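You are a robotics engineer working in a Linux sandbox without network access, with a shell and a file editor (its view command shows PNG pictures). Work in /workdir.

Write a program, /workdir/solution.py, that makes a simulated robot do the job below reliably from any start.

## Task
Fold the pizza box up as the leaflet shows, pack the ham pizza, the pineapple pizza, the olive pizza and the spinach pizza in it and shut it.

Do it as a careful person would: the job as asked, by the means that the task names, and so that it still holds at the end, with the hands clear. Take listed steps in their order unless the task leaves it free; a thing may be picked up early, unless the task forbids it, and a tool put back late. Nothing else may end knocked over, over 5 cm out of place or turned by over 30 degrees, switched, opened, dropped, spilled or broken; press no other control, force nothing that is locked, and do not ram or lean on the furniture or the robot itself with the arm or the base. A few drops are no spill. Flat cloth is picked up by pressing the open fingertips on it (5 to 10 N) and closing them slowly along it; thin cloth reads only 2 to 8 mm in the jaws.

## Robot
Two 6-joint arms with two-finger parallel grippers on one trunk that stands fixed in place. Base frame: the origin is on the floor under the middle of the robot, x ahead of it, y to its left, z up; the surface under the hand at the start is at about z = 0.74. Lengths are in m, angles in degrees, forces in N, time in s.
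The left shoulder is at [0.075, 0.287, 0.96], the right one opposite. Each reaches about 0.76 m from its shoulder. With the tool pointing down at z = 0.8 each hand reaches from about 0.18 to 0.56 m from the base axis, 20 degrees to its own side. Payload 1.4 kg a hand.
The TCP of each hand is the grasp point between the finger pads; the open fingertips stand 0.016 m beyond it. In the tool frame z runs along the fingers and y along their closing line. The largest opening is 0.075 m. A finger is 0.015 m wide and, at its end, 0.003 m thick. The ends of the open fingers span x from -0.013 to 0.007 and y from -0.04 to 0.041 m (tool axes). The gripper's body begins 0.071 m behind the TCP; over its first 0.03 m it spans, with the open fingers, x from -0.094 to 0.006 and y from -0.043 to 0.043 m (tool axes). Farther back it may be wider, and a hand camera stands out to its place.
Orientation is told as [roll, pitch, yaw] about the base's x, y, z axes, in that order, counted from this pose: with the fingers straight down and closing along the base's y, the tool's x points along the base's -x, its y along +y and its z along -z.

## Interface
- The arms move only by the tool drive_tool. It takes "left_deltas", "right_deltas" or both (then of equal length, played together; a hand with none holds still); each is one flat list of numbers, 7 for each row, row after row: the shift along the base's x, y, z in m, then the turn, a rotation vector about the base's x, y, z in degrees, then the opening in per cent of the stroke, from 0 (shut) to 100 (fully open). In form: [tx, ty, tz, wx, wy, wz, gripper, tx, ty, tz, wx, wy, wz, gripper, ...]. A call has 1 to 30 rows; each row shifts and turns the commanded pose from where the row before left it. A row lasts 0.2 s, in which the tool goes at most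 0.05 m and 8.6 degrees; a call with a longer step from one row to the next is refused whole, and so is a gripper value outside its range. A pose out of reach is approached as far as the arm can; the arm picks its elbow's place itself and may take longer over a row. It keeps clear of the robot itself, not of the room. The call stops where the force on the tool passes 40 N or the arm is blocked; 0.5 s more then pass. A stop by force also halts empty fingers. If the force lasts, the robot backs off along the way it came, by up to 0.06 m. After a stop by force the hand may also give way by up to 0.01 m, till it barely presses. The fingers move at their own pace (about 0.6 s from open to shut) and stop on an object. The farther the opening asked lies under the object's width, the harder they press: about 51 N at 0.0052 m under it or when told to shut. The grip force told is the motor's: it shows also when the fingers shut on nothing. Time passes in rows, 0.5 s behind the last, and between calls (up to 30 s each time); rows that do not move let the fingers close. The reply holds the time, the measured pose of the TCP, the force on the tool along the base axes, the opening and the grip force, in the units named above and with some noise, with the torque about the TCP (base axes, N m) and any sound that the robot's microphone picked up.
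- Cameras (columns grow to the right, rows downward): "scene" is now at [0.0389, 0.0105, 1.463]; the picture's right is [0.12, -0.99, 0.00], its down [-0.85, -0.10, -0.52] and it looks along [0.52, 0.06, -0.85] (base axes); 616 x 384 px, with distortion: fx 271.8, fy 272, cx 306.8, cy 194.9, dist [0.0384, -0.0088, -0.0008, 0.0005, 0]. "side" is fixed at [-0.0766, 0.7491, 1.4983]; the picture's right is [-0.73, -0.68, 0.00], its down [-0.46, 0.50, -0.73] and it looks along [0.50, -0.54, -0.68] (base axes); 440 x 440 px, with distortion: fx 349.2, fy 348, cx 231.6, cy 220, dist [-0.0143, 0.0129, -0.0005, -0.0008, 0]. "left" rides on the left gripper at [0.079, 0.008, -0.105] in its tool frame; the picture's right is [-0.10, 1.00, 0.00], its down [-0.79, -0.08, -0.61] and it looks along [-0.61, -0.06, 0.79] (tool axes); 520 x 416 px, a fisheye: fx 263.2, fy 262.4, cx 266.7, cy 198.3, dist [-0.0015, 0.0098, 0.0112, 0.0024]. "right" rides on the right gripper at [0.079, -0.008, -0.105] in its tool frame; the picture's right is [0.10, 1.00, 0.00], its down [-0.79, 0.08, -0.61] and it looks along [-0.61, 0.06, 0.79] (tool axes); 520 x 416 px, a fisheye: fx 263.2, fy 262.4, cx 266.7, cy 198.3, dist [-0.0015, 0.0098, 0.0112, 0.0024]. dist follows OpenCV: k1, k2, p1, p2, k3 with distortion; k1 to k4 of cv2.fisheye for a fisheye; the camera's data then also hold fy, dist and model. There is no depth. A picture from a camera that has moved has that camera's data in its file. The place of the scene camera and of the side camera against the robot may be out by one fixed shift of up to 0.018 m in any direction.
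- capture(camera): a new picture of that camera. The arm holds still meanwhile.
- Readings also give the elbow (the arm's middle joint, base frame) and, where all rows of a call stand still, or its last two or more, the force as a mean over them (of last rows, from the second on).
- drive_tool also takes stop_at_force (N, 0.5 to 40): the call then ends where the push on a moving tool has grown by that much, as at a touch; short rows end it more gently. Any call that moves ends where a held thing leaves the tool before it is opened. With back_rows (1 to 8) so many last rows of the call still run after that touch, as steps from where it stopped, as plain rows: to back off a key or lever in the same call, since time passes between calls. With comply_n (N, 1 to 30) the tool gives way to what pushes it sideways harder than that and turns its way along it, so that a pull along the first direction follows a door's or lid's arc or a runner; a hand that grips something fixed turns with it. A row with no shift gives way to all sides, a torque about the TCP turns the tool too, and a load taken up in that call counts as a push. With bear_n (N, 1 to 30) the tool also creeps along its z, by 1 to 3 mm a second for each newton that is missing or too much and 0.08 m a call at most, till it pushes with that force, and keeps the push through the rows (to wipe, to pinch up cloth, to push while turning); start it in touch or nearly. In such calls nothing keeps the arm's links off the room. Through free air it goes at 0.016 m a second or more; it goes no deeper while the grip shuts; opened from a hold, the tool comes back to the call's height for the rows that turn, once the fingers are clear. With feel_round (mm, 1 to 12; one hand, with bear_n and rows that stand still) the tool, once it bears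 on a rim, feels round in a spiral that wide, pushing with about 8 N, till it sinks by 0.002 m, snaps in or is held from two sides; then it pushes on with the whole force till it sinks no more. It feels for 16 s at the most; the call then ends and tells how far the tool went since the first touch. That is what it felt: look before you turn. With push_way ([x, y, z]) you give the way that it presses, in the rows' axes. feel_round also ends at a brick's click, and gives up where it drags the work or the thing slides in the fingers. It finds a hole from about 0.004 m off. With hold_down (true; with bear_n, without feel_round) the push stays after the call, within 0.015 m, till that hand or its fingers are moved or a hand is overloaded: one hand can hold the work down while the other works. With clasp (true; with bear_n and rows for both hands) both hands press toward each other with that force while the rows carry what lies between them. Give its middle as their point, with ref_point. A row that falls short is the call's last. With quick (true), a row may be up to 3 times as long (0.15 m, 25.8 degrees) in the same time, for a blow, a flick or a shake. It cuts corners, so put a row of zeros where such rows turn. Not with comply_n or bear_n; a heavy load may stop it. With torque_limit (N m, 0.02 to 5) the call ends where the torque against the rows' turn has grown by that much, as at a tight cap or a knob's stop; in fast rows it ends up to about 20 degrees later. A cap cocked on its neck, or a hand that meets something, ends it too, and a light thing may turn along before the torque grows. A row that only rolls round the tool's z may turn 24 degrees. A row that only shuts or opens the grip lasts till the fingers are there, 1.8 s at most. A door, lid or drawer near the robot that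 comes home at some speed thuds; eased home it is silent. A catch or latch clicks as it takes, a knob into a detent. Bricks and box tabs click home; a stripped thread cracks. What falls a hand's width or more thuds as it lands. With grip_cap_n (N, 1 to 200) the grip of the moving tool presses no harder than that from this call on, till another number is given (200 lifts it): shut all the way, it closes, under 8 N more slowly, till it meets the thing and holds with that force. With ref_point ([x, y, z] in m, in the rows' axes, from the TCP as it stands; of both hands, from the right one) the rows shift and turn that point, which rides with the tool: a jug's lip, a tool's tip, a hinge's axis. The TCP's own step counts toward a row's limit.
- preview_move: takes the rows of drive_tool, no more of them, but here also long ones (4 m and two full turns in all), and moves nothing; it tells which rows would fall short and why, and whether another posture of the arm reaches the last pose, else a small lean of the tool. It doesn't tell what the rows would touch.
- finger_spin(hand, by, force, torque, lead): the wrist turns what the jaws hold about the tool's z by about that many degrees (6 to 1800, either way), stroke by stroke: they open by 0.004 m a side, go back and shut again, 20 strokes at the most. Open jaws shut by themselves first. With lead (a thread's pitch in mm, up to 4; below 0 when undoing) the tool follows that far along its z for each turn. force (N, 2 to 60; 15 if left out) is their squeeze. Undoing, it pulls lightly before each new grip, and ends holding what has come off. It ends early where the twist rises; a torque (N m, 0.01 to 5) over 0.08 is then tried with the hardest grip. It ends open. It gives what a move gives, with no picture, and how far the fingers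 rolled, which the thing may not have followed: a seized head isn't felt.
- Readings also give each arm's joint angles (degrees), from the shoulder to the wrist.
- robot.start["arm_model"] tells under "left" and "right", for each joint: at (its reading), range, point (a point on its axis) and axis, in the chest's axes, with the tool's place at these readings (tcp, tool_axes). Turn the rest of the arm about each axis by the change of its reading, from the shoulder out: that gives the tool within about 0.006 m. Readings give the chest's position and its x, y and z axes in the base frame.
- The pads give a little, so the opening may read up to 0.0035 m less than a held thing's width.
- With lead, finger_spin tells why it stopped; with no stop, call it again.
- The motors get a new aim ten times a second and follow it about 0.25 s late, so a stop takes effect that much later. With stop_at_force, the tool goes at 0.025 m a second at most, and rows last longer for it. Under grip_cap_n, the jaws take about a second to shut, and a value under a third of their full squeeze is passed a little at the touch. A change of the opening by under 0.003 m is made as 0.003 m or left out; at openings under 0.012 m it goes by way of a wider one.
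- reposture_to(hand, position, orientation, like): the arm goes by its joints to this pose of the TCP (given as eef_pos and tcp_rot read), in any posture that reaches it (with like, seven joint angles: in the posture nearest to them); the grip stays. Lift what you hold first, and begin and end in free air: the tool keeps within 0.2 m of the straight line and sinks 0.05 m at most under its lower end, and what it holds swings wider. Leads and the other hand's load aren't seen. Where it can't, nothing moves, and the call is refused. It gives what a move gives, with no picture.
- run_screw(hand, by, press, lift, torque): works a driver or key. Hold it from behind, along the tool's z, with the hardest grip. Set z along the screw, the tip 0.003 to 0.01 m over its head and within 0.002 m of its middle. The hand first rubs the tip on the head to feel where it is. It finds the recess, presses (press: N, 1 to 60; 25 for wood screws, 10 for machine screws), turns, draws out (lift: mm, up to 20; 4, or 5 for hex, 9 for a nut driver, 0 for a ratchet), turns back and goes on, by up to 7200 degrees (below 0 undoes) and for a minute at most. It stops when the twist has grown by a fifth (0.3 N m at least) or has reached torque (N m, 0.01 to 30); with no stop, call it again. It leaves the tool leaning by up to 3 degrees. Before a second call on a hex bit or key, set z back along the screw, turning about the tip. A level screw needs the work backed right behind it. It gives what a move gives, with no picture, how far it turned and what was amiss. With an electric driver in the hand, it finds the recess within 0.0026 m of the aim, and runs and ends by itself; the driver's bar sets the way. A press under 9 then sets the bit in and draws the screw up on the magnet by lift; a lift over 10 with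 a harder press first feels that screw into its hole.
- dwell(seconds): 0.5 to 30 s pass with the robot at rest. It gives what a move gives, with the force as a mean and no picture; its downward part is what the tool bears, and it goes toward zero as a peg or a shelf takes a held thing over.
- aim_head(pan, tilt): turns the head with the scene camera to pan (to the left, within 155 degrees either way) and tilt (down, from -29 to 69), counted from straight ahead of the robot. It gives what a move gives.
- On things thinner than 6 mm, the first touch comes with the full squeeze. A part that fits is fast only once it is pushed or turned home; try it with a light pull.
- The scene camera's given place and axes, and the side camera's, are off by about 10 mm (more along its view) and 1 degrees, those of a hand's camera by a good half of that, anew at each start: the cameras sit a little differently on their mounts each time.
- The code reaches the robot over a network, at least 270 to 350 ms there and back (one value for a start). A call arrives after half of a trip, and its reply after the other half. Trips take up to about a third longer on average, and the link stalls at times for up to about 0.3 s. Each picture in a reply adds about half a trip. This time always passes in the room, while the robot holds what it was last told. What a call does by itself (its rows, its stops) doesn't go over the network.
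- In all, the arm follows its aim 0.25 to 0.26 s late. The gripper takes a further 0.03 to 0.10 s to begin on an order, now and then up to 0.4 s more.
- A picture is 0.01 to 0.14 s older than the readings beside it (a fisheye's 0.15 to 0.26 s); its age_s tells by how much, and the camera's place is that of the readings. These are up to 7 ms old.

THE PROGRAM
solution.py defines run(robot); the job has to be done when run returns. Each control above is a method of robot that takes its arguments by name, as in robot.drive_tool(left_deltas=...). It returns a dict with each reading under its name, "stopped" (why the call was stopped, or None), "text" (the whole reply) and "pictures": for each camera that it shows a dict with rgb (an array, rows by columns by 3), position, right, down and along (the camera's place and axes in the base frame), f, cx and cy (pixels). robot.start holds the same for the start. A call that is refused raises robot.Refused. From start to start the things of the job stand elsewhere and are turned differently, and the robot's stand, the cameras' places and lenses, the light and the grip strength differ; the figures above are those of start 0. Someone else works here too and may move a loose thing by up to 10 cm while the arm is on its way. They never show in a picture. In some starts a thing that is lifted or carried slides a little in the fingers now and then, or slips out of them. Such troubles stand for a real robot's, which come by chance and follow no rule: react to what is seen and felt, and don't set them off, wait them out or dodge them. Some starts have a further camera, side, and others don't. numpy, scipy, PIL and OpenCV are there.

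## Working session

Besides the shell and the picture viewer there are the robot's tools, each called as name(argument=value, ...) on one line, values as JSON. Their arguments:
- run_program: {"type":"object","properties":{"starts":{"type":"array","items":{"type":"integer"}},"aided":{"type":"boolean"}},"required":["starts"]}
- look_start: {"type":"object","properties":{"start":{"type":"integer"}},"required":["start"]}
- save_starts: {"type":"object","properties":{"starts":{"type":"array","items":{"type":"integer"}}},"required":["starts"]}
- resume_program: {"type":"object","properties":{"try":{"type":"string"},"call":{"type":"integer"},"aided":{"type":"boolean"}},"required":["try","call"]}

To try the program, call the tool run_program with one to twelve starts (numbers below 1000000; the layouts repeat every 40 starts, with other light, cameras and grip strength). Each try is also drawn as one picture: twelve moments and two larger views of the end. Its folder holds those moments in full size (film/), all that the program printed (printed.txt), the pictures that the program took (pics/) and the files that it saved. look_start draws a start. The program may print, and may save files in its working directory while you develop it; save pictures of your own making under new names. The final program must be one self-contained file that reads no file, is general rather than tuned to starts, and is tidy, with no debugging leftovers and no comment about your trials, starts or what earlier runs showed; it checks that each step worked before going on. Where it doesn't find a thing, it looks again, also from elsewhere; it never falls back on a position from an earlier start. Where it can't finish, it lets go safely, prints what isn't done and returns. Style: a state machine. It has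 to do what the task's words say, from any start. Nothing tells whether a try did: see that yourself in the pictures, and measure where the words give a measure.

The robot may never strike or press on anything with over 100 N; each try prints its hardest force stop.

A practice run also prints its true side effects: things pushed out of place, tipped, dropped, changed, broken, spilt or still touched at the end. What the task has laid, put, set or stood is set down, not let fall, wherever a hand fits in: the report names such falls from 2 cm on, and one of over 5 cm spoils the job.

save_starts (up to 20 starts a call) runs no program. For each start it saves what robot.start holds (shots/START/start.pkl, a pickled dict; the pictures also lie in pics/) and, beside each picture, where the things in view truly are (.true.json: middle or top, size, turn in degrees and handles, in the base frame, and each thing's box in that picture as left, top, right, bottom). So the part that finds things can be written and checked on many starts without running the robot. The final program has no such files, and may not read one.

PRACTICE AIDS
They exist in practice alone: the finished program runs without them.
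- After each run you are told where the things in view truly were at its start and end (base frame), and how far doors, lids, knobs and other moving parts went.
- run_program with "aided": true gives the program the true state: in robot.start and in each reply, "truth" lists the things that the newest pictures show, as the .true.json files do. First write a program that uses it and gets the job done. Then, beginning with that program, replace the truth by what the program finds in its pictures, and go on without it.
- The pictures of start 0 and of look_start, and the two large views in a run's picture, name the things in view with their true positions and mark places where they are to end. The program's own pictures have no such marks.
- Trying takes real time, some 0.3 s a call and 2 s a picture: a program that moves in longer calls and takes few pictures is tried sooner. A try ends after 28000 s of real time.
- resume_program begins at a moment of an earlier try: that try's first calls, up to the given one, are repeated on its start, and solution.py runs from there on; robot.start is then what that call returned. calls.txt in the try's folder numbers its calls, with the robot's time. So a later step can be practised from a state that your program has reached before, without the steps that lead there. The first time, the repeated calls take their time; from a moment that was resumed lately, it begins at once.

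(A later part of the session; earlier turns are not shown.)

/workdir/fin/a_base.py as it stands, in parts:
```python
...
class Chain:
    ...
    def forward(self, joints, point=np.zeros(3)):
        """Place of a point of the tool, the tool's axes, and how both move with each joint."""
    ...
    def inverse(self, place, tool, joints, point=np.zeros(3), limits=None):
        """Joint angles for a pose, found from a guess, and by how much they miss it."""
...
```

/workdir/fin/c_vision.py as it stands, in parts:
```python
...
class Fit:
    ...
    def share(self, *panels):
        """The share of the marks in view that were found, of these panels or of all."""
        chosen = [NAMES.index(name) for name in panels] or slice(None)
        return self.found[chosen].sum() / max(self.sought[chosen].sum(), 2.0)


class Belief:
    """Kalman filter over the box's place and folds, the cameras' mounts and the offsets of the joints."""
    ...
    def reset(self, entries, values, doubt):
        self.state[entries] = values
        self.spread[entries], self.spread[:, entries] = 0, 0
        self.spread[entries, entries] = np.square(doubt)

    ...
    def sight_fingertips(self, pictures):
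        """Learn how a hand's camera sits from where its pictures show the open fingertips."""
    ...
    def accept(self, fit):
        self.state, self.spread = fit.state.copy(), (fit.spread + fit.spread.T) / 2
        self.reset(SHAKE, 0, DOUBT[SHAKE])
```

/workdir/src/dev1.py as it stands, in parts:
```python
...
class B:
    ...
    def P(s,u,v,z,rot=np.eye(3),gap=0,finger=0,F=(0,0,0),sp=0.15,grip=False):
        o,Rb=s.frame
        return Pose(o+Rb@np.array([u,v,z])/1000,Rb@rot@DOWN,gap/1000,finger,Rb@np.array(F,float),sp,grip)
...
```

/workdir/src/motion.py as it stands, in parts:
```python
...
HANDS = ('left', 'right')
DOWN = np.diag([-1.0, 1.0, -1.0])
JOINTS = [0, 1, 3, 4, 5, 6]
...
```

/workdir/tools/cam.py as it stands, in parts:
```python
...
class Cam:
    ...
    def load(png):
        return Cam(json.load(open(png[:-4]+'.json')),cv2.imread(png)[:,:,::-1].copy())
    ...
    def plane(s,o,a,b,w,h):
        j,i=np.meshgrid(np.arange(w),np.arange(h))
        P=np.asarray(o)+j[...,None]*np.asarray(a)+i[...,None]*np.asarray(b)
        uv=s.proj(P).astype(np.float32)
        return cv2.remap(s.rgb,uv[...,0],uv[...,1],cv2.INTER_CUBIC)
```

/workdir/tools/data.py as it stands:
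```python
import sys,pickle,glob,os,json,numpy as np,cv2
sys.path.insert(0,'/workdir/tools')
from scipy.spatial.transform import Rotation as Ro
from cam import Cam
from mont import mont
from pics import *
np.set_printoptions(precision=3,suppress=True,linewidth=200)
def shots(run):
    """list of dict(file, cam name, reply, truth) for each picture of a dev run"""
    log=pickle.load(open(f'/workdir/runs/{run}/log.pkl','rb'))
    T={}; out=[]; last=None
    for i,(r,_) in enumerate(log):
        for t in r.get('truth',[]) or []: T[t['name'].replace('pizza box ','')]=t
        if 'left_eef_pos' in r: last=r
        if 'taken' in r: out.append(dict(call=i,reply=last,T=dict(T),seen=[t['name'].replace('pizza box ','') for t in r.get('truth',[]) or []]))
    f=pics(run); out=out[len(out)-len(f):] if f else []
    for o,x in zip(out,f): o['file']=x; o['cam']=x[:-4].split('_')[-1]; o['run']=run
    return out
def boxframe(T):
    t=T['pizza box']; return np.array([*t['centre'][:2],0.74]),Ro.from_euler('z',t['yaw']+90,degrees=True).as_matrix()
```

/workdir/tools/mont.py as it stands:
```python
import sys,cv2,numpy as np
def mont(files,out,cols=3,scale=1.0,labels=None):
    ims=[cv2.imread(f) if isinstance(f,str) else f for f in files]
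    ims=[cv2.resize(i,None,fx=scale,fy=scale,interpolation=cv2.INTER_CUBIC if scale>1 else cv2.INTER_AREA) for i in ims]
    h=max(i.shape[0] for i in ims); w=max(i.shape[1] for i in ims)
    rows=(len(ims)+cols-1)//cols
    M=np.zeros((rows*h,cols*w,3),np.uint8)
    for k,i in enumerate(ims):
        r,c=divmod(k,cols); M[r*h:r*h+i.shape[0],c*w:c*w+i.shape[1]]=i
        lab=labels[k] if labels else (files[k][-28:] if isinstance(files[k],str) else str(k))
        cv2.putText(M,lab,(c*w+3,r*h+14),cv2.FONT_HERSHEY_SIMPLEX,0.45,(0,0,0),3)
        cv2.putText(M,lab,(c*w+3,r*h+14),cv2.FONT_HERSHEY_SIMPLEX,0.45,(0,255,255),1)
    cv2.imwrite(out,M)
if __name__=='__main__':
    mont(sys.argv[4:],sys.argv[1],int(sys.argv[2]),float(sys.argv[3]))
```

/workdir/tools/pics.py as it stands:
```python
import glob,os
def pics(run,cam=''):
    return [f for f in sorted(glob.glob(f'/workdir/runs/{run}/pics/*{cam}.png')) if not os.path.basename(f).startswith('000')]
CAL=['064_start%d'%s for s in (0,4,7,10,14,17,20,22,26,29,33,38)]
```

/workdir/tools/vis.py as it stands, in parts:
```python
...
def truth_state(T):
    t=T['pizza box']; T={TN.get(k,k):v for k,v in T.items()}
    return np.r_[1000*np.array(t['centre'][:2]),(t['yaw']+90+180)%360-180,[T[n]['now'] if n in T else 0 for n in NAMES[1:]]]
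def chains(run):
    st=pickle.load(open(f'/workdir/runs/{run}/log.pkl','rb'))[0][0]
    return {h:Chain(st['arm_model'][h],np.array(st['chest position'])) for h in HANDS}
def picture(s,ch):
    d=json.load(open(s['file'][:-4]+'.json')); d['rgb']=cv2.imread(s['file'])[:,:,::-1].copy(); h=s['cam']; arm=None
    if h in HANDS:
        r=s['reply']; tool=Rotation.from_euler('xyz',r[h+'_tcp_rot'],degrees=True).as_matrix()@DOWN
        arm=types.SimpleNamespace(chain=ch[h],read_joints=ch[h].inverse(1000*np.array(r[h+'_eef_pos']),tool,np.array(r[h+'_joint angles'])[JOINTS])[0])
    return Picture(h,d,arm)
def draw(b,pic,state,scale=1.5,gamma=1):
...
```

```bash
cd /workdir; python3 tools/t1.py 2 12
```

```text
064_start7
left [ 0.7 -1.6  2.  -2.4  0.3 -1.1] [ 1.2 -4.3 -7.8  0.2 -0.  -0.2] shares [0.91 0.86 0.84 0.89 0.84 0.79 0.92 0.92 0.9  0.94 0.98 0.96 0.89 0.77]
right [-0.8 -0.   0.6  0.9 -0.1  1.7] [ 1.3 -0.3 -6.6  0.3  0.3  0.3] shares [0.86 0.87 0.8  0.89 0.96 0.87 0.87 0.94]
064_start10
left [-1.   2.3 -2.6  3.8 -0.2 -1.3] [-7.7  4.   4.5  0.4  0.7 -0.1] shares [0.95 0.93 0.88 0.93 0.89 0.93 0.89 0.95 0.83 0.94 0.83 0.95 0.95 0.92]
right [ 0.8 -0.3  1.1 -1.4  1.9 -3. ] [-0.9  3.6  9.3 -0.2  0.1  0. ] shares [0.9  0.84 0.89 0.96 0.93 0.87 0.81 0.94]
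064_start14
left [-0.3 -0.4  0.8 -0.2  0.7  0.7] [ 1.8 -1.6 -5.4  0.  -0.   0.1] shares [0.93 0.88 0.92 0.84 0.91 0.95 0.92 0.88 0.99 0.96 0.87 0.96 0.89 0.93]
right [-0.3 -0.2  0.8 -0.6 -0.5  0.6] [ 9.9 -6.8 -3.5 -0.4 -0.2  0. ] shares [0.96 0.93 0.95 0.89 0.9  0.91 0.92 0.92]
064_start17
left [ 0.3  0.  -0.2 -0.  -0.2 -1.4] [-0.9  1.7  4.   0.2  0.1  0.7] shares [0.96 0.87 0.92 0.85 0.86 0.94 0.82 0.96 0.92 0.91 0.89 0.96 0.89 0.91]
right [-1.   1.2 -1.2  3.   0.8  0.9] [-2.1 -4.5 -4.8 -0.  -0.4 -0.1] shares [0.91 0.85 0.89 0.88 0.91 0.84 0.8  0.89]
064_start20
left [-0.  -1.   1.2 -1.5  0.3  2.4] [-1.7 -1.6  3.9 -0.1 -1.1  0.1] shares [0.94 0.93 0.93 0.93 0.89 0.85 0.84 0.94 0.87 0.96 0.92 0.94 0.97 0.9 ]
right [ 0.3 -0.5  0.9 -1.   1.2 -0. ] [-0.9  1.1 -7.1 -0.2  0.2 -1.5] shares [0.93 0.9  0.87 0.89 0.9  0.87 0.92 0.91]
064_start22
left [-0.3 -4.2  5.4 -6.5 -2.3  2.5] [ 7.6 -1.3 -4.4 -1.  -0.2  0.3] shares [0.95 0.92 0.96 0.89 0.9  0.96 0.9  0.87 0.97 0.94 0.95 0.97 0.92 0.94]
right [-0.2  0.1  0.1  0.5  0.  -2.9] [-1.3 -2.2  2.5 -0.1 -0.3 -0.3] shares [0.97 0.94 0.95 0.95 0.92 0.9  0.92 0.95]
064_start26
left [ 0.3  1.5 -2.1  2.4  1.5  1.3] [ 10.6   1.6 -12.6   0.2   0.1  -0.4] shares [0.96 0.92 0.95 0.89 0.93 0.94 0.92 0.97 0.87 0.94 0.88 0.91 0.92 0.9 ]
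right [ 2.  -2.3  3.9 -5.3  2.   0.5] [  3.4  -0.8 -10.3   0.3  -0.2   0.4] shares [0.94 0.92 0.93 0.94 0.89 0.89 0.9  0.94]
064_start29
left [-1.   2.4 -3.   4.6  1.6 -0.8] [ 5.2  1.2 -1.1  0.5  0.  -0.1] shares [0.86 0.79 0.82 0.8  0.83 0.85 0.85 0.81 0.97 0.92 0.92 0.97 0.93 0.89]
right [-0.8  1.6 -1.6  3.2  1.1 -1.7] [ 3.   1.3 -7.  -0.2  0.3 -0.8] shares [0.91 0.87 0.85 0.96 0.92 0.9  0.91 0.94]
064_start33
left [ 1.2 -3.1  3.9 -4.6  1.1  1.5] [ 2.9  3.  -3.8 -0.2  0.  -0.1] shares [0.97 0.94 0.92 0.91 0.93 0.93 0.78 0.95 0.89 0.96 0.87 0.98 0.91 0.95]
right [-0.6 -0.2  1.1 -0.3 -1.1 -2.4] [ 2.3 -0.4 -6.7  0.   0.4 -0.6] shares [0.95 0.95 0.93 0.89 0.92 0.92 0.95 0.96]
064_start38
left [ 0.9 -3.2  3.9 -4.8  0.7  0.6] [ 3.4 -1.3 -2.5  0.4  0.1 -0.3] shares [0.95 0.95 0.93 0.93 0.92 0.89 0.85 0.97 0.88 0.92 0.89 0.95 0.93 0.96]
right [ 0.7 -1.1  2.3 -2.7  0.9  3.1] [ 1.1  6.8 -2.7 -0.   0.5  0.4] shares [0.95 0.91 0.92 0.91 0.93 0.91 0.86 0.92]
left rms innov [1.6 1.7 1.7 0.3 0.4 0.3] [4.3 4.4 5.9 0.8 1.1 0.6]
right rms innov [1.4 1.8 1.1 0.4 0.4 0.3] [4.  5.4 3.6 1.3 0.9 0.8]
```

View /workdir/tmp/m.png

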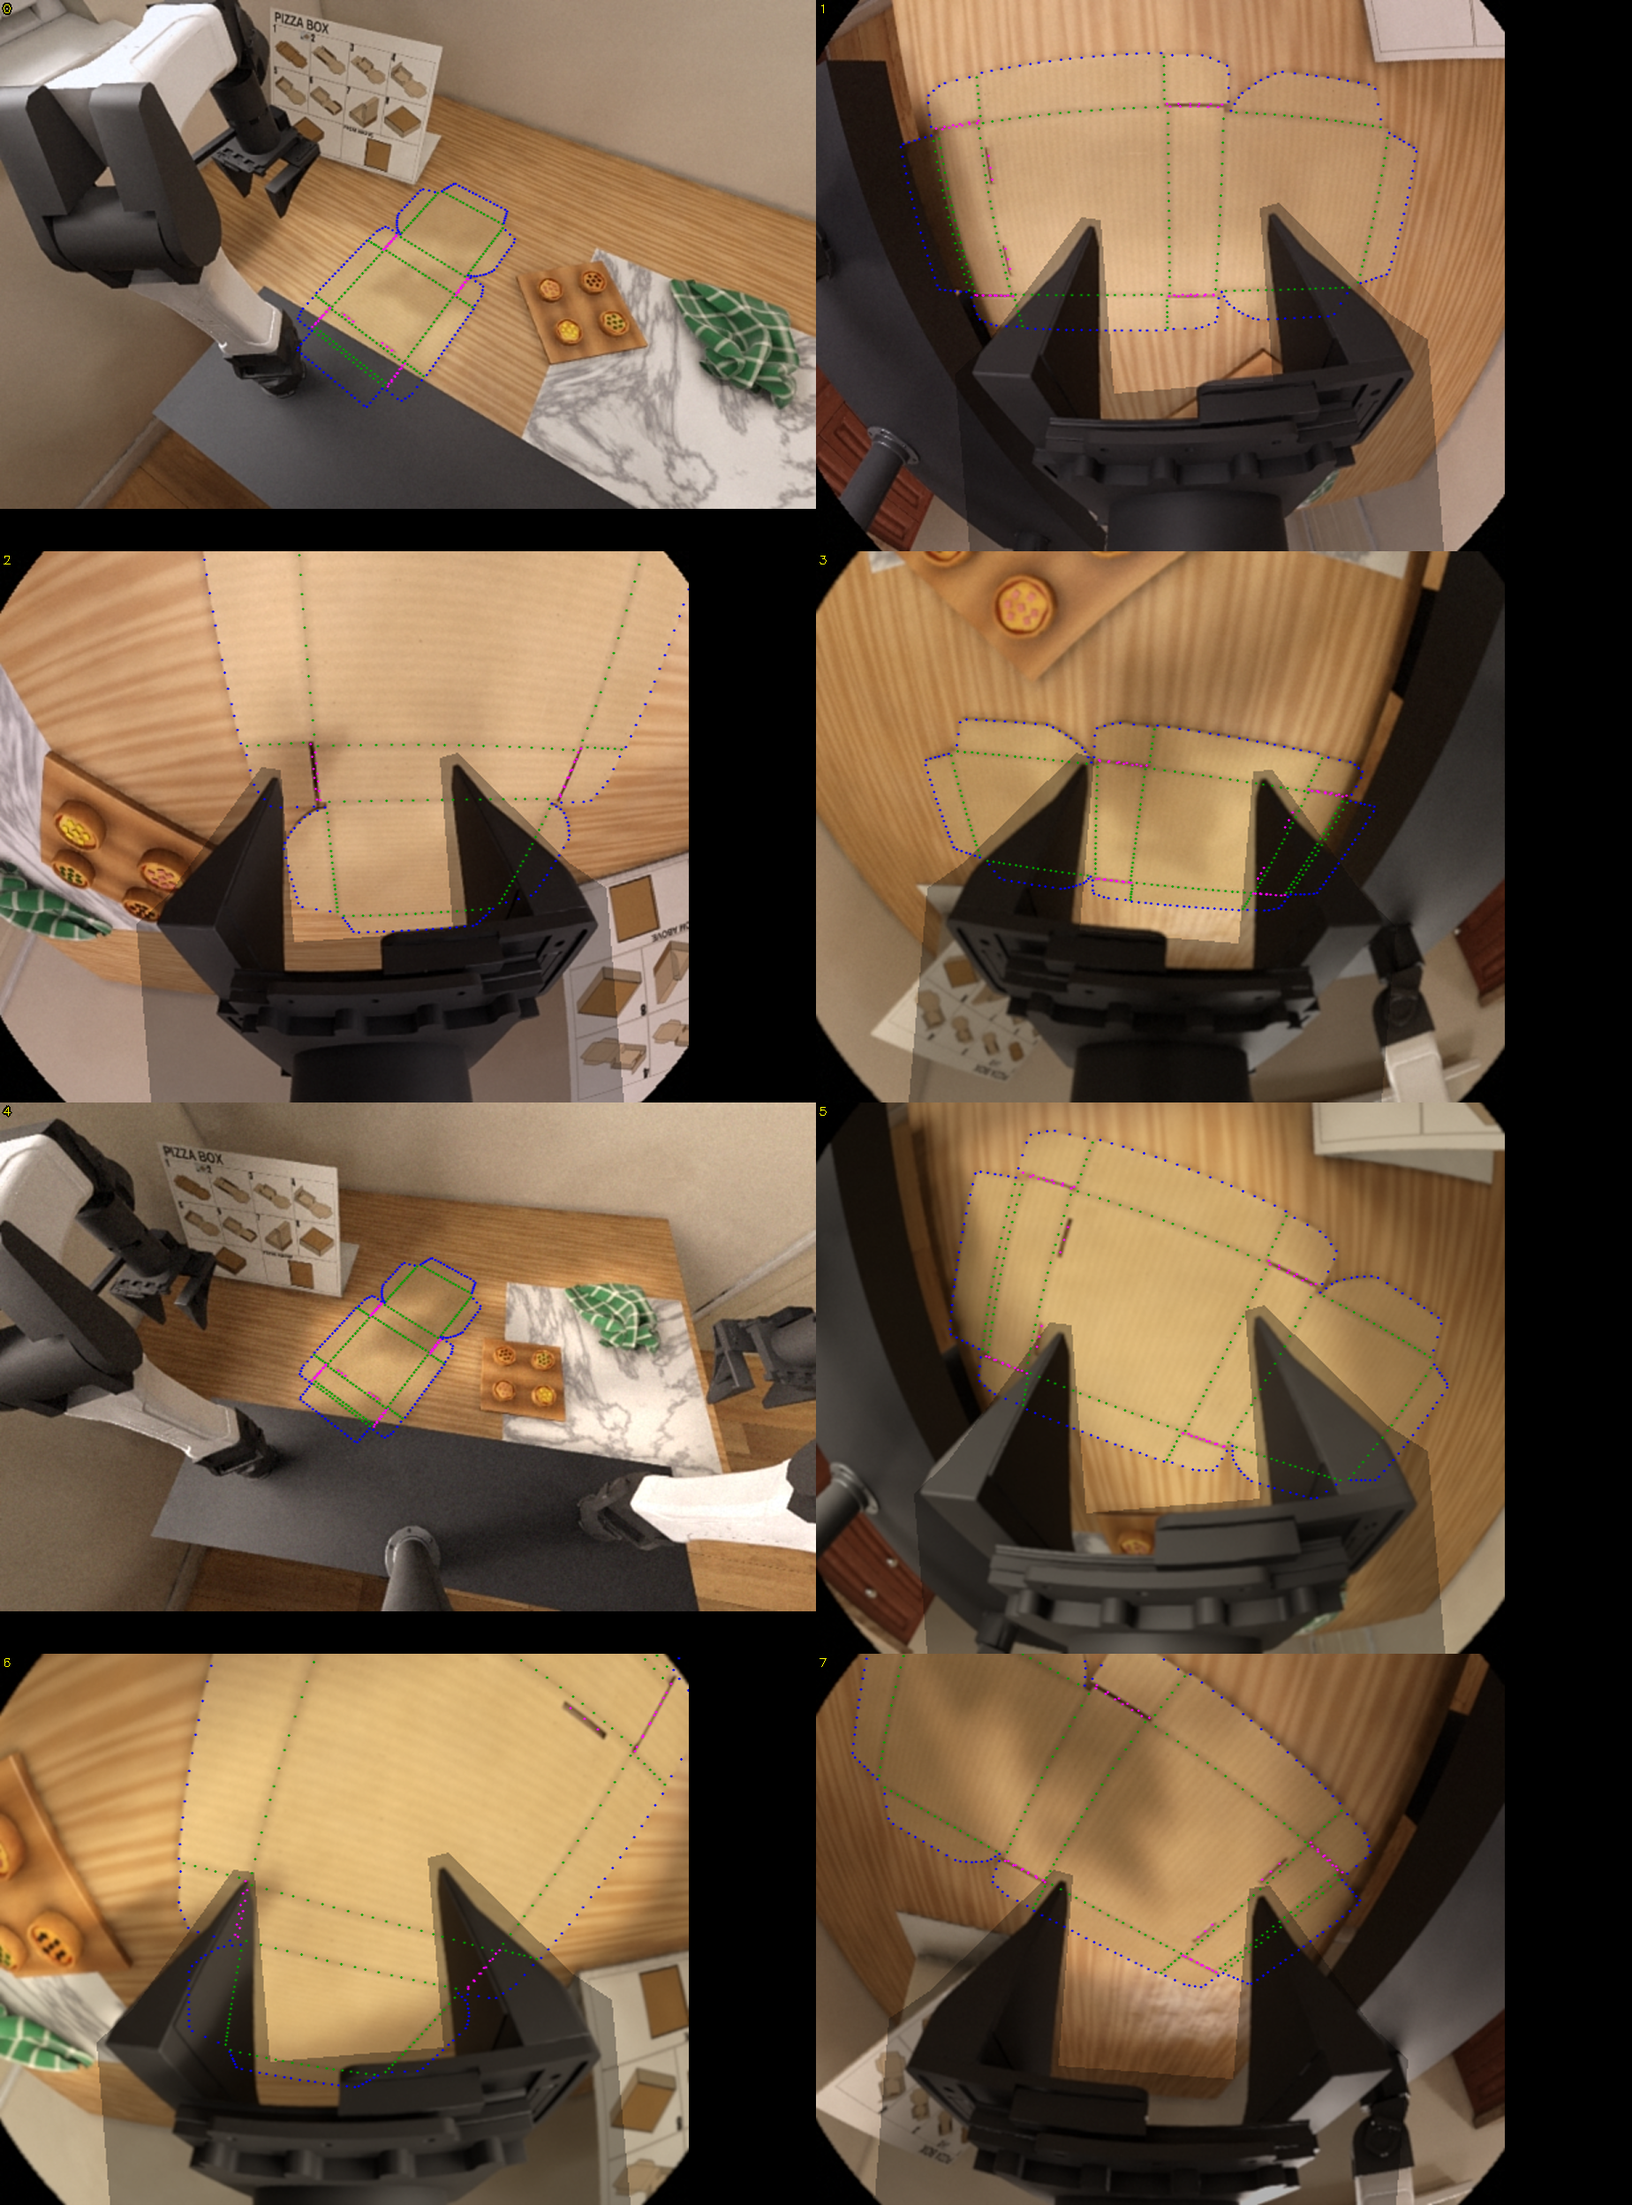

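```bash
cd /workdir
cat > tools/t2.py <<'E'
from vis import *
rs=np.random.RandomState(1)
b0=Belief(); run='064_start0'; S=shots(run); ch=chains(run); b0.reset(BOX,truth_state(S[0]['T'])[:3],[.3,.3,.3]); P=[picture(s,ch) for s in S]
for h in HANDS: b0.sight_fingertips([p for k,p in enumerate(P) if p.name==h and k>2][:5])
for k in (0,3,5,8,11,14,17,20): b0.accept(b0.fit(P[k]))
F='038/113_scene 038/123_scene 041/182_scene 053/339_scene 055/422_scene 059/440_scene 061/477_scene 063/517_scene 043/230_left 053/337_left 054/393_left 055/420_left'.split()
ims=[]
import copy
for f in F:
    r,n=f.split('/'); s=[s for s in shots(r+'_start0') if n in s['file']][0]; p=picture(s,ch); tr=truth_state(s['T'])
    E=[]
    for rep in range(4):
        b=copy.deepcopy(b0); sd=np.r_[5,5,2,np.where(np.abs(tr[3:])>5,8,1)]
        b.reset(np.arange(17),tr+sd*rs.randn(17),sd); fit=b.fit(p); E.append(fit.state[:17]-tr)
    E=np.array(E); sg=np.sqrt(np.diag(fit.spread))[:17]
    print(f,'%.0f %.2f'%(fit.score,fit.share()),'box',E[:,:3].mean(0).round(1),E[:,:3].std(0).round(1))
    print('    ',' '.join('%s %.0f:%s(%.1f,%.1f)'%(''.join(w[0] for w in NAMES[i-2].split()),tr[i],','.join('%.0f'%e for e in E[:,i]),sg[i],fit.share(NAMES[i-2])) for i in range(3,17) if abs(tr[i])>5))
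    im=draw(b,p,fit.state,3 if 'scene' in n else 1.5)
    ims.append(im[270:894,420:1200] if 'scene' in n else im)
mont(ims,'tmp/m.png',4,0.62,F)
E
python3 tools/t2.py
```

```text
038/113_scene 46 0.87 box [ 0.6 -0.5 -0.6] [0.1 0.2 0. ]
     ls 89:-0,-0,2,1(0.9,1.0) rs 81:-0,0,0,0(0.9,0.5) lfe -12:-19,2,1,1(1.4,1.0) lbe -13:-8,7,-6,-3(1.8,0.3)
038/123_scene 10 0.64 box [-0.3 -1.9 -0. ] [0.1 0.2 0.1]
     ls 88:-1,-1,-1,-0(0.9,1.0) rs 89:-4,-1,-3,19(1.2,0.8) lfe -12:0,1,-0,1(1.5,0.9) rfe -13:-0,-2,-1,-3(1.5,0.5) lbe -13:-11,-4,-2,18(2.4,0.5) rbe -14:-8,-10,-10,-4(2.4,0.7)
041/182_scene 46 0.88 box [ 0.9 -0.5 -0.1] [0.1 0.2 0. ]
     ls 87:1,1,1,22(0.9,1.0) rs 89:-3,-4,-3,-3(0.9,1.0) lfe 88:-3,-3,-3,11(1.5,0.8) rfe 32:-0,-4,4,11(1.8,0.8) lbe 96:-1,-2,-4,-3(1.7,0.8) rbe 95:2,1,1,0(1.9,1.0)
053/339_scene 47 0.98 box [ 0.2 -0.5 -0.5] [0.1 0.7 0.1]
     ls 89:-0,2,-0,0(1.0,1.0) rs 89:-2,-2,-2,-2(0.9,1.0) lfe 90:12,-6,-12,-9(1.6,0.4) rfe 90:3,-9,-18,-18(1.8,0.3) lbe 93:-0,-1,0,0(1.7,0.8) rbe 92:2,2,2,2(1.8,1.0) fw 89:-13,-12,-12,-12(0.7,0.7) wt 88:-8,2,15,10(5.3,0.8) iw 91:9,4,-11,0(5.4,1.0)
055/422_scene 20 0.93 box [ 0.5 -0.7 -0.4] [0.2 0.7 0.2]
     ls 89:0,-1,-0,-0(1.3,1.0) rs 89:-3,-1,5,-2(1.2,0.9) lfe 90:10,-1,2,-2(8.0,0.0) rfe 90:-2,-2,11,9(8.0,0.0) lbe 93:7,1,7,7(1.5,0.8) rbe 92:2,2,21,2(1.7,1.0) fw 89:-4,-8,7,-8(8.0,0.0) wt 88:1,5,5,-1(8.0,0.0) iw 91:7,17,-0,12(8.0,0.0) lw 92:10,1,2,1(1.4,0.9) rw 94:-4,-3,-4,-4(1.4,0.7) f 74:-8,-4,-5,-14(3.7,1.0)
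059/440_scene 24 0.97 box [ 1.1 -1.4  0.1] [0.1 0.7 0.2]
     ls 89:1,0,-1,-0(1.0,0.9) rs 89:-2,-2,2,-2(0.9,1.0) lfe 90:-5,-17,5,-13(3.1,0.3) rfe 90:-5,3,9,9(1.3,0.8) lbe 93:-6,-5,-5,-2(1.6,1.0) rbe 92:2,2,-4,6(2.3,0.8) fw 89:-13,-1,-15,-14(0.7,0.9) wt 88:5,-22,4,1(8.0,1.0) iw 91:6,5,-1,5(7.7,1.0) bw 39:-6,-6,-7,-5(1.3,1.0) lw 88:-1,-1,-2,6(1.5,1.0) rw 94:-1,-1,-0,-7(1.3,0.9) f 69:-1,-1,-0,-0(1.3,1.0)
061/477_scene 21 0.93 box [ 0.6 -0.7  0.3] [0.3 0.7 0.3]
     ls 89:6,2,2,7(1.0,0.9) rs 89:9,-6,-6,-6(1.1,0.7) lfe 90:-5,12,7,-3(1.3,0.7) rfe 90:-15,9,5,5(1.7,0.3) lbe 93:-3,-0,9,-2(1.7,1.0) rbe 92:0,6,6,6(1.7,1.0) fw 89:-1,-2,-2,-2(0.7,1.0) wt 88:3,7,10,-1(7.7,1.0) iw 92:-17,5,-7,4(7.9,1.0) bw 37:-1,9,6,-4(1.4,1.0) lw 88:3,13,6,6(1.4,1.0) rw 94:-5,2,2,-3(1.3,1.0) f 69:24,-4,1,-1(1.5,0.8)
063/517_scene 9 0.95 box [ 4.7  0.6 -0.5] [4.9 1.  0.1]
     ls 90:2,-0,3,2(0.9,0.9) rs 90:-1,3,1,-1(0.9,1.0) lfe 90:-9,-13,-3,-5(1.5,0.4) rfe 90:-4,-5,-4,-9(1.7,0.4) lbe 90:5,-7,4,-2(8.0,0.0) rbe 92:12,3,1,-3(8.0,0.0) fw 89:0,-11,-10,1(0.9,1.0) wt 87:1,-5,7,-5(7.9,1.0) iw 92:11,0,-2,-10(7.8,1.0) bw 90:-1,11,4,-1(1.1,0.0) l 91:-1,-15,-1,-2(1.7,1.0) lw 88:-2,2,7,-8(7.9,1.0) rw 94:3,-4,4,-8(1.3,1.0) f 88:-4,6,15,7(7.9,1.0)
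043/230_left 10 0.92 box [1.1 0.4 0.1] [0.7 1.2 0.2]
     ls 87:12,0,4,4(0.6,1.0) rs 89:-3,43,-2,-2(1.1,1.0) lfe 88:3,-0,1,1(0.8,1.0) rfe 84:-10,1,9,-9(0.7,0.5) lbe 94:-12,-14,-3,-4(1.9,0.8) rbe 93:2,11,-0,-0(1.2,1.0) iw 90:1,-1,-16,1(1.4,1.0)
053/337_left 47 0.97 box [ 2.2  0.6 -0.5] [1.1 0.9 0.2]
     ls 89:-7,-0,-1,-3(8.0,0.0) rs 89:10,-2,11,11(8.0,0.0) lfe 90:-8,-1,7,-8(8.0,0.0) rfe 90:7,4,13,3(8.0,0.0) lbe 93:-5,-5,10,-15(8.0,0.0) rbe 92:3,4,-2,1(8.0,0.0) fw 89:-15,-7,-2,3(8.0,0.0) wt 88:9,-3,9,7(8.0,0.0) iw 91:-0,8,0,-7(8.0,0.0)
054/393_left 9 0.94 box [ 1.8  0.9 -0.2] [0.3 2.4 0.3]
     ls 89:20,-6,6,-3(8.0,0.0) rs 89:15,10,2,-8(8.0,0.0) lfe 90:-11,-0,-2,3(8.0,0.0) rfe 90:4,12,-17,-5(8.0,0.0) lbe 93:5,-4,8,-22(8.0,0.0) rbe 92:6,0,-4,-10(8.0,0.0) fw 89:1,-11,0,1(8.0,0.0) wt 88:-7,10,-10,8(8.0,0.0) iw 91:-1,-3,2,-12(8.0,0.0) lw 92:-2,-2,-2,-2(1.3,1.0) rw 94:-1,-1,-1,-1(0.9,0.9)
055/420_left -5 0.74 box [-1.7  1.5 -0.3] [0.4 1.6 0.6]
     ls 89:1,-17,-16,-4(3.5,0.0) rs 89:10,-1,-2,0(1.3,0.5) lfe 90:-4,-0,0,-1(8.0,0.0) rfe 90:6,6,-5,-2(7.8,0.3) lbe 93:-6,8,7,-8(5.6,1.0) rbe 92:-8,-1,-2,7(2.4,0.8) fw 89:-5,9,6,4(3.3,0.1) wt 88:-3,1,7,10(6.0,0.0) iw 91:-2,-5,4,-10(5.1,0.9) lw 92:-9,-15,1,-12(1.1,0.3) rw 94:18,1,-2,4(3.1,0.8) f 74:-2,-1,4,-0(0.8,0.8)
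```

View /workdir/tmp/m.png

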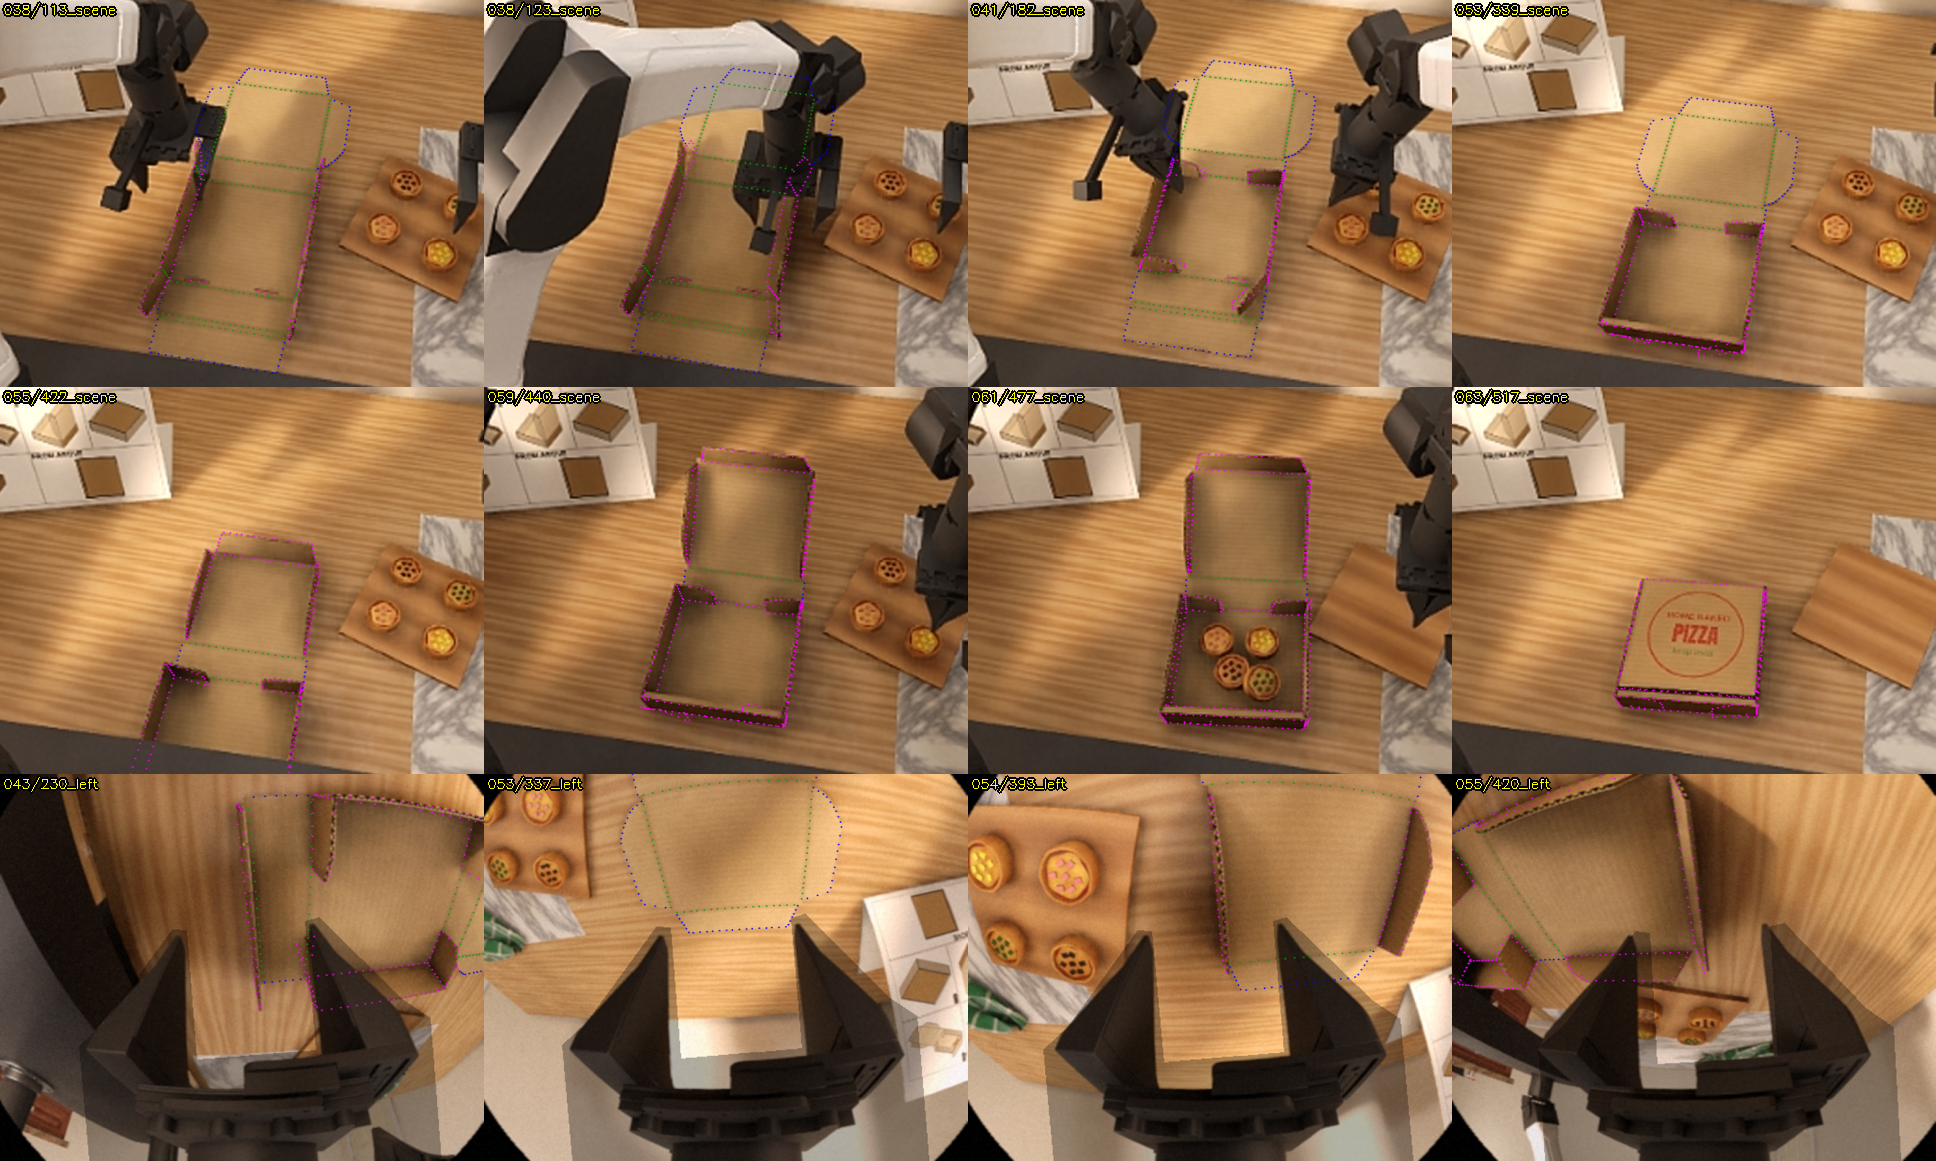

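```bash
cd /workdir; cat > tools/sag.py <<'E'
from vis import *
out={}
for run in CAL:
    log=pickle.load(open(f'/workdir/runs/{run}/log.pkl','rb')); ch=chains(run)
    for h in HANDS:
        rows=[]
        for i in range(1,len(log)-1):
            r,st=log[i]
            if 'taken' not in log[i+1][0] or 'left_eef_pos' not in r or r['stopped']: continue
            if np.allclose(st[h]['q_want'],log[i-1][1][h]['q_want']) and np.allclose(st[h]['q_want'],log[max(i-2,0)][1][h]['q_want']): continue
            tool=Rotation.from_euler('xyz',r[h+'_tcp_rot'],degrees=True).as_matrix()@DOWN
            q=ch[h].inverse(1000*np.array(r[h+'_eef_pos']),tool,np.array(r[h+'_joint angles'])[JOINTS])[0]
            qa=ch[h].inverse(1000*st[h]['aim'][0],st[h]['aim'][1],q)[0]
            p,_,J=ch[h].forward(q,vec(-44,0,-120)); pw,_,Jw=ch[h].forward(np.degrees(st[h]['q_want']),vec(0,0,16))
            tip=ch[h].forward(q,vec(0,0,16))[0]
            if np.abs(q-qa).max()>4: continue
            rows.append(np.r_[q-qa,st[h]['lead'],J[2]/DEGREE/1000,tip-pw,q])
        out[run,h]=np.array(rows)
for h in HANDS:
    for run in CAL:
        R=out[run,h]; txt=''
        for j in range(6):
            A=np.c_[np.ones(len(R)),-R[:,6+j]]; c=np.linalg.lstsq(A,R[:,j],rcond=None)[0]
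            txt+=' | %5.2f %4.2f %4.2f'%(*c,np.std(R[:,j]-A@c))
        print(run[9:].rjust(2),h[0],len(R),txt,'tip',R[:,18:21].mean(0).round(1),R[:,18:21].std(0).round(1))
R=np.vstack(list(out.values()))
for j in range(6):
    A=np.c_[np.ones(len(R)),-R[:,6+j],R[:,12+j]]; c=np.linalg.lstsq(A,R[:,j],rcond=None)[0]; print(j,c.round(2),np.std(R[:,j]-A@c).round(2),R[:,12+j].mean().round(2),R[:,12+j].std().round(2))
E
python3 tools/sag.py
```

```text
 0 l 16  |  0.07 0.29 0.16 |  0.35 1.18 0.18 | -0.12 0.91 0.29 |  0.13 0.63 0.23 |  0.06 0.70 0.28 | -0.00 0.65 0.16 tip [ 0.9 -0.5 -0.5] [1.1 1.8 1. ]
 4 l 16  | -0.06 0.18 0.15 |  0.03 1.31 0.28 |  0.51 0.96 0.36 | -0.21 0.77 0.24 |  0.02 0.72 0.20 | -0.10 0.60 0.13 tip [-0.1  0.4 -1.3] [1.  1.7 1.7]
 7 l 16  |  0.03 0.30 0.12 |  0.06 1.00 0.21 |  0.07 0.84 0.20 |  0.21 0.53 0.21 |  0.03 0.60 0.12 | -0.02 0.53 0.13 tip [ 0.5 -0.   0.2] [0.7 0.8 1.1]
10 l 16  |  0.02 0.21 0.16 |  0.22 1.15 0.32 |  0.11 0.84 0.35 | -0.04 0.56 0.25 | -0.01 0.53 0.28 | -0.18 0.63 0.14 tip [ 0.6 -0.2 -0.5] [1.  2.  1.4]
14 l 16  | -0.03 0.30 0.11 |  0.07 1.23 0.47 |  0.22 1.00 0.27 | -0.04 0.83 0.32 | -0.02 0.75 0.14 | -0.07 0.56 0.10 tip [ 0.6 -0.  -0.5] [1.3 1.4 2.6]
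17 l 16  | -0.03 0.32 0.17 |  0.08 1.15 0.37 |  0.11 1.01 0.41 |  0.15 0.63 0.21 | -0.05 0.66 0.18 | -0.05 0.51 0.19 tip [0.4 0.  0.1] [1.6 1.2 1.2]
20 l 17  |  0.03 0.29 0.12 |  0.11 1.16 0.24 |  0.15 0.88 0.25 |  0.09 0.57 0.18 |  0.04 0.57 0.15 |  0.12 0.52 0.12 tip [ 0.2  0.1 -0.3] [0.8 0.8 1. ]
22 l 16  |  0.07 0.23 0.13 | -0.04 1.00 0.31 |  0.12 0.87 0.42 |  0.19 0.62 0.29 |  0.07 0.76 0.23 |  0.09 0.51 0.17 tip [ 0.1 -0.1  0.6] [1.4 1.6 1.2]
26 l 16  |  0.01 0.26 0.18 |  0.08 1.18 0.22 |  0.27 0.88 0.28 | -0.04 0.52 0.21 |  0.02 0.58 0.16 |  0.02 0.56 0.20 tip [ 0.3 -0.2 -0.4] [1.5 1.1 1.1]
29 l 16  | -0.08 0.30 0.18 |  0.14 1.37 0.24 |  0.12 0.85 0.26 | -0.10 0.70 0.49 |  0.03 0.56 0.28 | -0.09 0.64 0.17 tip [ 1.   0.  -0.5] [1.8 2.4 1.9]
33 l 16  | -0.03 0.32 0.17 |  0.11 1.08 0.23 |  0.04 0.89 0.23 |  0.16 0.58 0.22 | -0.07 0.73 0.18 | -0.05 0.60 0.18 tip [ 0.7 -0.1  0.1] [1.  1.2 1.1]
38 l 17  |  0.01 0.32 0.10 |  0.07 0.96 0.18 |  0.11 0.77 0.17 |  0.13 0.69 0.19 |  0.02 0.70 0.18 | -0.05 0.54 0.18 tip [ 0.5  0.1 -0.1] [1.  1.  0.7]
 0 r 12  | -0.04 0.29 0.15 |  0.32 1.15 0.29 | -0.19 0.70 0.60 |  0.34 0.76 0.33 |  0.01 0.61 0.16 | -0.15 0.51 0.14 tip [ 0.9 -0.5 -0.2] [1.4 2.3 2.8]
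 4 r 12  | -0.03 0.30 0.08 |  0.32 1.13 0.34 | -0.00 0.90 0.23 |  0.17 0.59 0.27 |  0.05 0.67 0.20 | -0.02 0.55 0.12 tip [ 0.6 -0.4 -0.9] [0.9 1.  2.4]
 7 r 12  |  0.02 0.38 0.18 |  0.08 1.24 0.27 |  0.12 0.90 0.39 |  0.11 0.67 0.31 |  0.05 0.71 0.12 | -0.05 0.57 0.20 tip [ 0.2  0.1 -0.4] [1.1 1.2 2.4]
10 r 12  | -0.03 0.30 0.14 |  0.10 1.11 0.23 |  0.19 0.80 0.36 |  0.06 0.71 0.27 |  0.09 0.55 0.20 | -0.19 0.57 0.11 tip [ 0.3 -0.6 -0.7] [1.2 1.5 1.6]
14 r 12  |  0.06 0.28 0.10 |  0.17 1.11 0.14 |  0.00 0.90 0.13 |  0.14 0.63 0.16 |  0.09 0.68 0.16 |  0.04 0.73 0.09 tip [ 0.9  0.1 -0.1] [0.6 0.9 1.3]
17 r 12  |  0.07 0.27 0.17 | -0.05 1.28 0.30 |  0.39 0.87 0.26 |  0.03 0.75 0.18 |  0.08 0.51 0.19 |  0.09 0.63 0.13 tip [-0.7 -0.3 -0.6] [1.5 1.5 2.8]
20 r 5  | -0.73 0.21 0.81 |  0.15 1.00 0.75 |  0.41 0.10 1.91 | -0.50 -0.19 2.12 | -1.12 2.14 0.20 | -0.45 0.42 0.73 tip [-0.1 -2.  -3.1] [1.4 1.3 4.7]
22 r 12  |  0.03 0.29 0.14 |  0.19 1.18 0.40 | -0.06 1.01 0.45 |  0.29 0.91 0.30 |  0.06 0.60 0.10 | -0.03 0.61 0.17 tip [ 0.7 -0.2 -0.1] [1.3 1.5 1.9]
26 r 12  | -0.04 0.29 0.16 |  0.28 0.48 1.16 |  0.20 -0.16 1.64 |  0.32 0.41 0.90 |  0.02 0.64 0.11 | -0.05 0.70 0.15 tip [-1.2 -1.5 -1.9] [3.3 2.8 4.3]
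29 r 12  | -0.02 0.25 0.17 |  0.11 0.96 0.38 |  0.12 0.91 0.23 |  0.03 0.66 0.15 |  0.10 0.59 0.18 | -0.10 0.60 0.21 tip [ 0.6 -0.3 -0.5] [1.4 1.4 1.9]
33 r 12  |  0.05 0.28 0.08 |  0.17 1.31 0.25 |  0.17 1.03 0.27 |  0.06 0.84 0.20 |  0.11 0.53 0.11 |  0.01 0.66 0.16 tip [ 0.7 -0.1 -1. ] [0.8 1.1 1.9]
38 r 11  |  0.02 0.32 0.10 |  0.13 1.23 0.46 |  0.45 0.93 0.35 | -0.19 0.68 0.38 | -0.09 0.62 0.30 | -0.06 0.58 0.10 tip [ 0.2 -0.  -2.1] [1.  0.9 4. ]
0 [-0.01  0.29  0.  ] 0.21 0.0 0.0
1 [ 0.1   1.13 -0.1 ] 0.42 -0.36 0.07
2 [-0.23  0.83 -1.53] 0.57 -0.25 0.02
3 [ 0.04  0.62 -2.9 ] 0.45 -0.01 0.02
4 [ -0.01   0.61 -11.29] 0.31 -0.0 0.01
5 [-0.04  0.58 40.52] 0.21 -0.0 0.0
```

```bash
cd /workdir; python3 - <<'E'
import sys; sys.path.insert(0,'tools')
from data import *
ims=[]
for s in range(40):
    st=pickle.load(open(f'shots/{s}/start.pkl','rb')); c=Cam(st['pictures']['scene'])
    im=c.plane([0.85,0.7,0.74],[0,-0.003,0],[-0.003,0,0],350,240)[:,:,::-1].copy()
    for x in np.arange(0.2,0.85,0.1):
        for y in np.arange(-0.3,0.71,0.1): cv2.circle(im,(int(round((0.7-y)/0.003)),int(round((0.85-x)/0.003))),2 if abs(y)<0.01 or abs(x-0.5)<0.01 else 1,(255,0,0),-1)
    ims.append(im)
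mont(ims,'tmp/m.png',5,1)
print([pickle.load(open(f'shots/{s}/start.pkl','rb'))['head pan, tilt'] for s in range(10)])
print(np.array([pickle.load(open(f'shots/{s}/start.pkl','rb'))['left_eef_pos']+pickle.load(open(f'shots/{s}/start.pkl','rb'))['right_eef_pos'] for s in range(40)])[:,:].__array__().min(0),np.array([pickle.load(open(f'shots/{s}/start.pkl','rb'))['left_eef_pos']+pickle.load(open(f'shots/{s}/start.pkl','rb'))['right_eef_pos'] for s in range(40)]).max(0))
E
```

```text
[[7.0, 58.6], [5.1, 64.2], [2.7, 60.8], [-2.4, 59.8], [-9.6, 63.6], [11.7, 63.0], [8.1, 63.9], [30.3, 59.1], [-2.3, 62.0], [12.1, 61.8]]
[ 0.256  0.03   0.951  0.251 -0.549  0.951] [ 0.359  0.269  1.026  0.367 -0.076  1.013]
```

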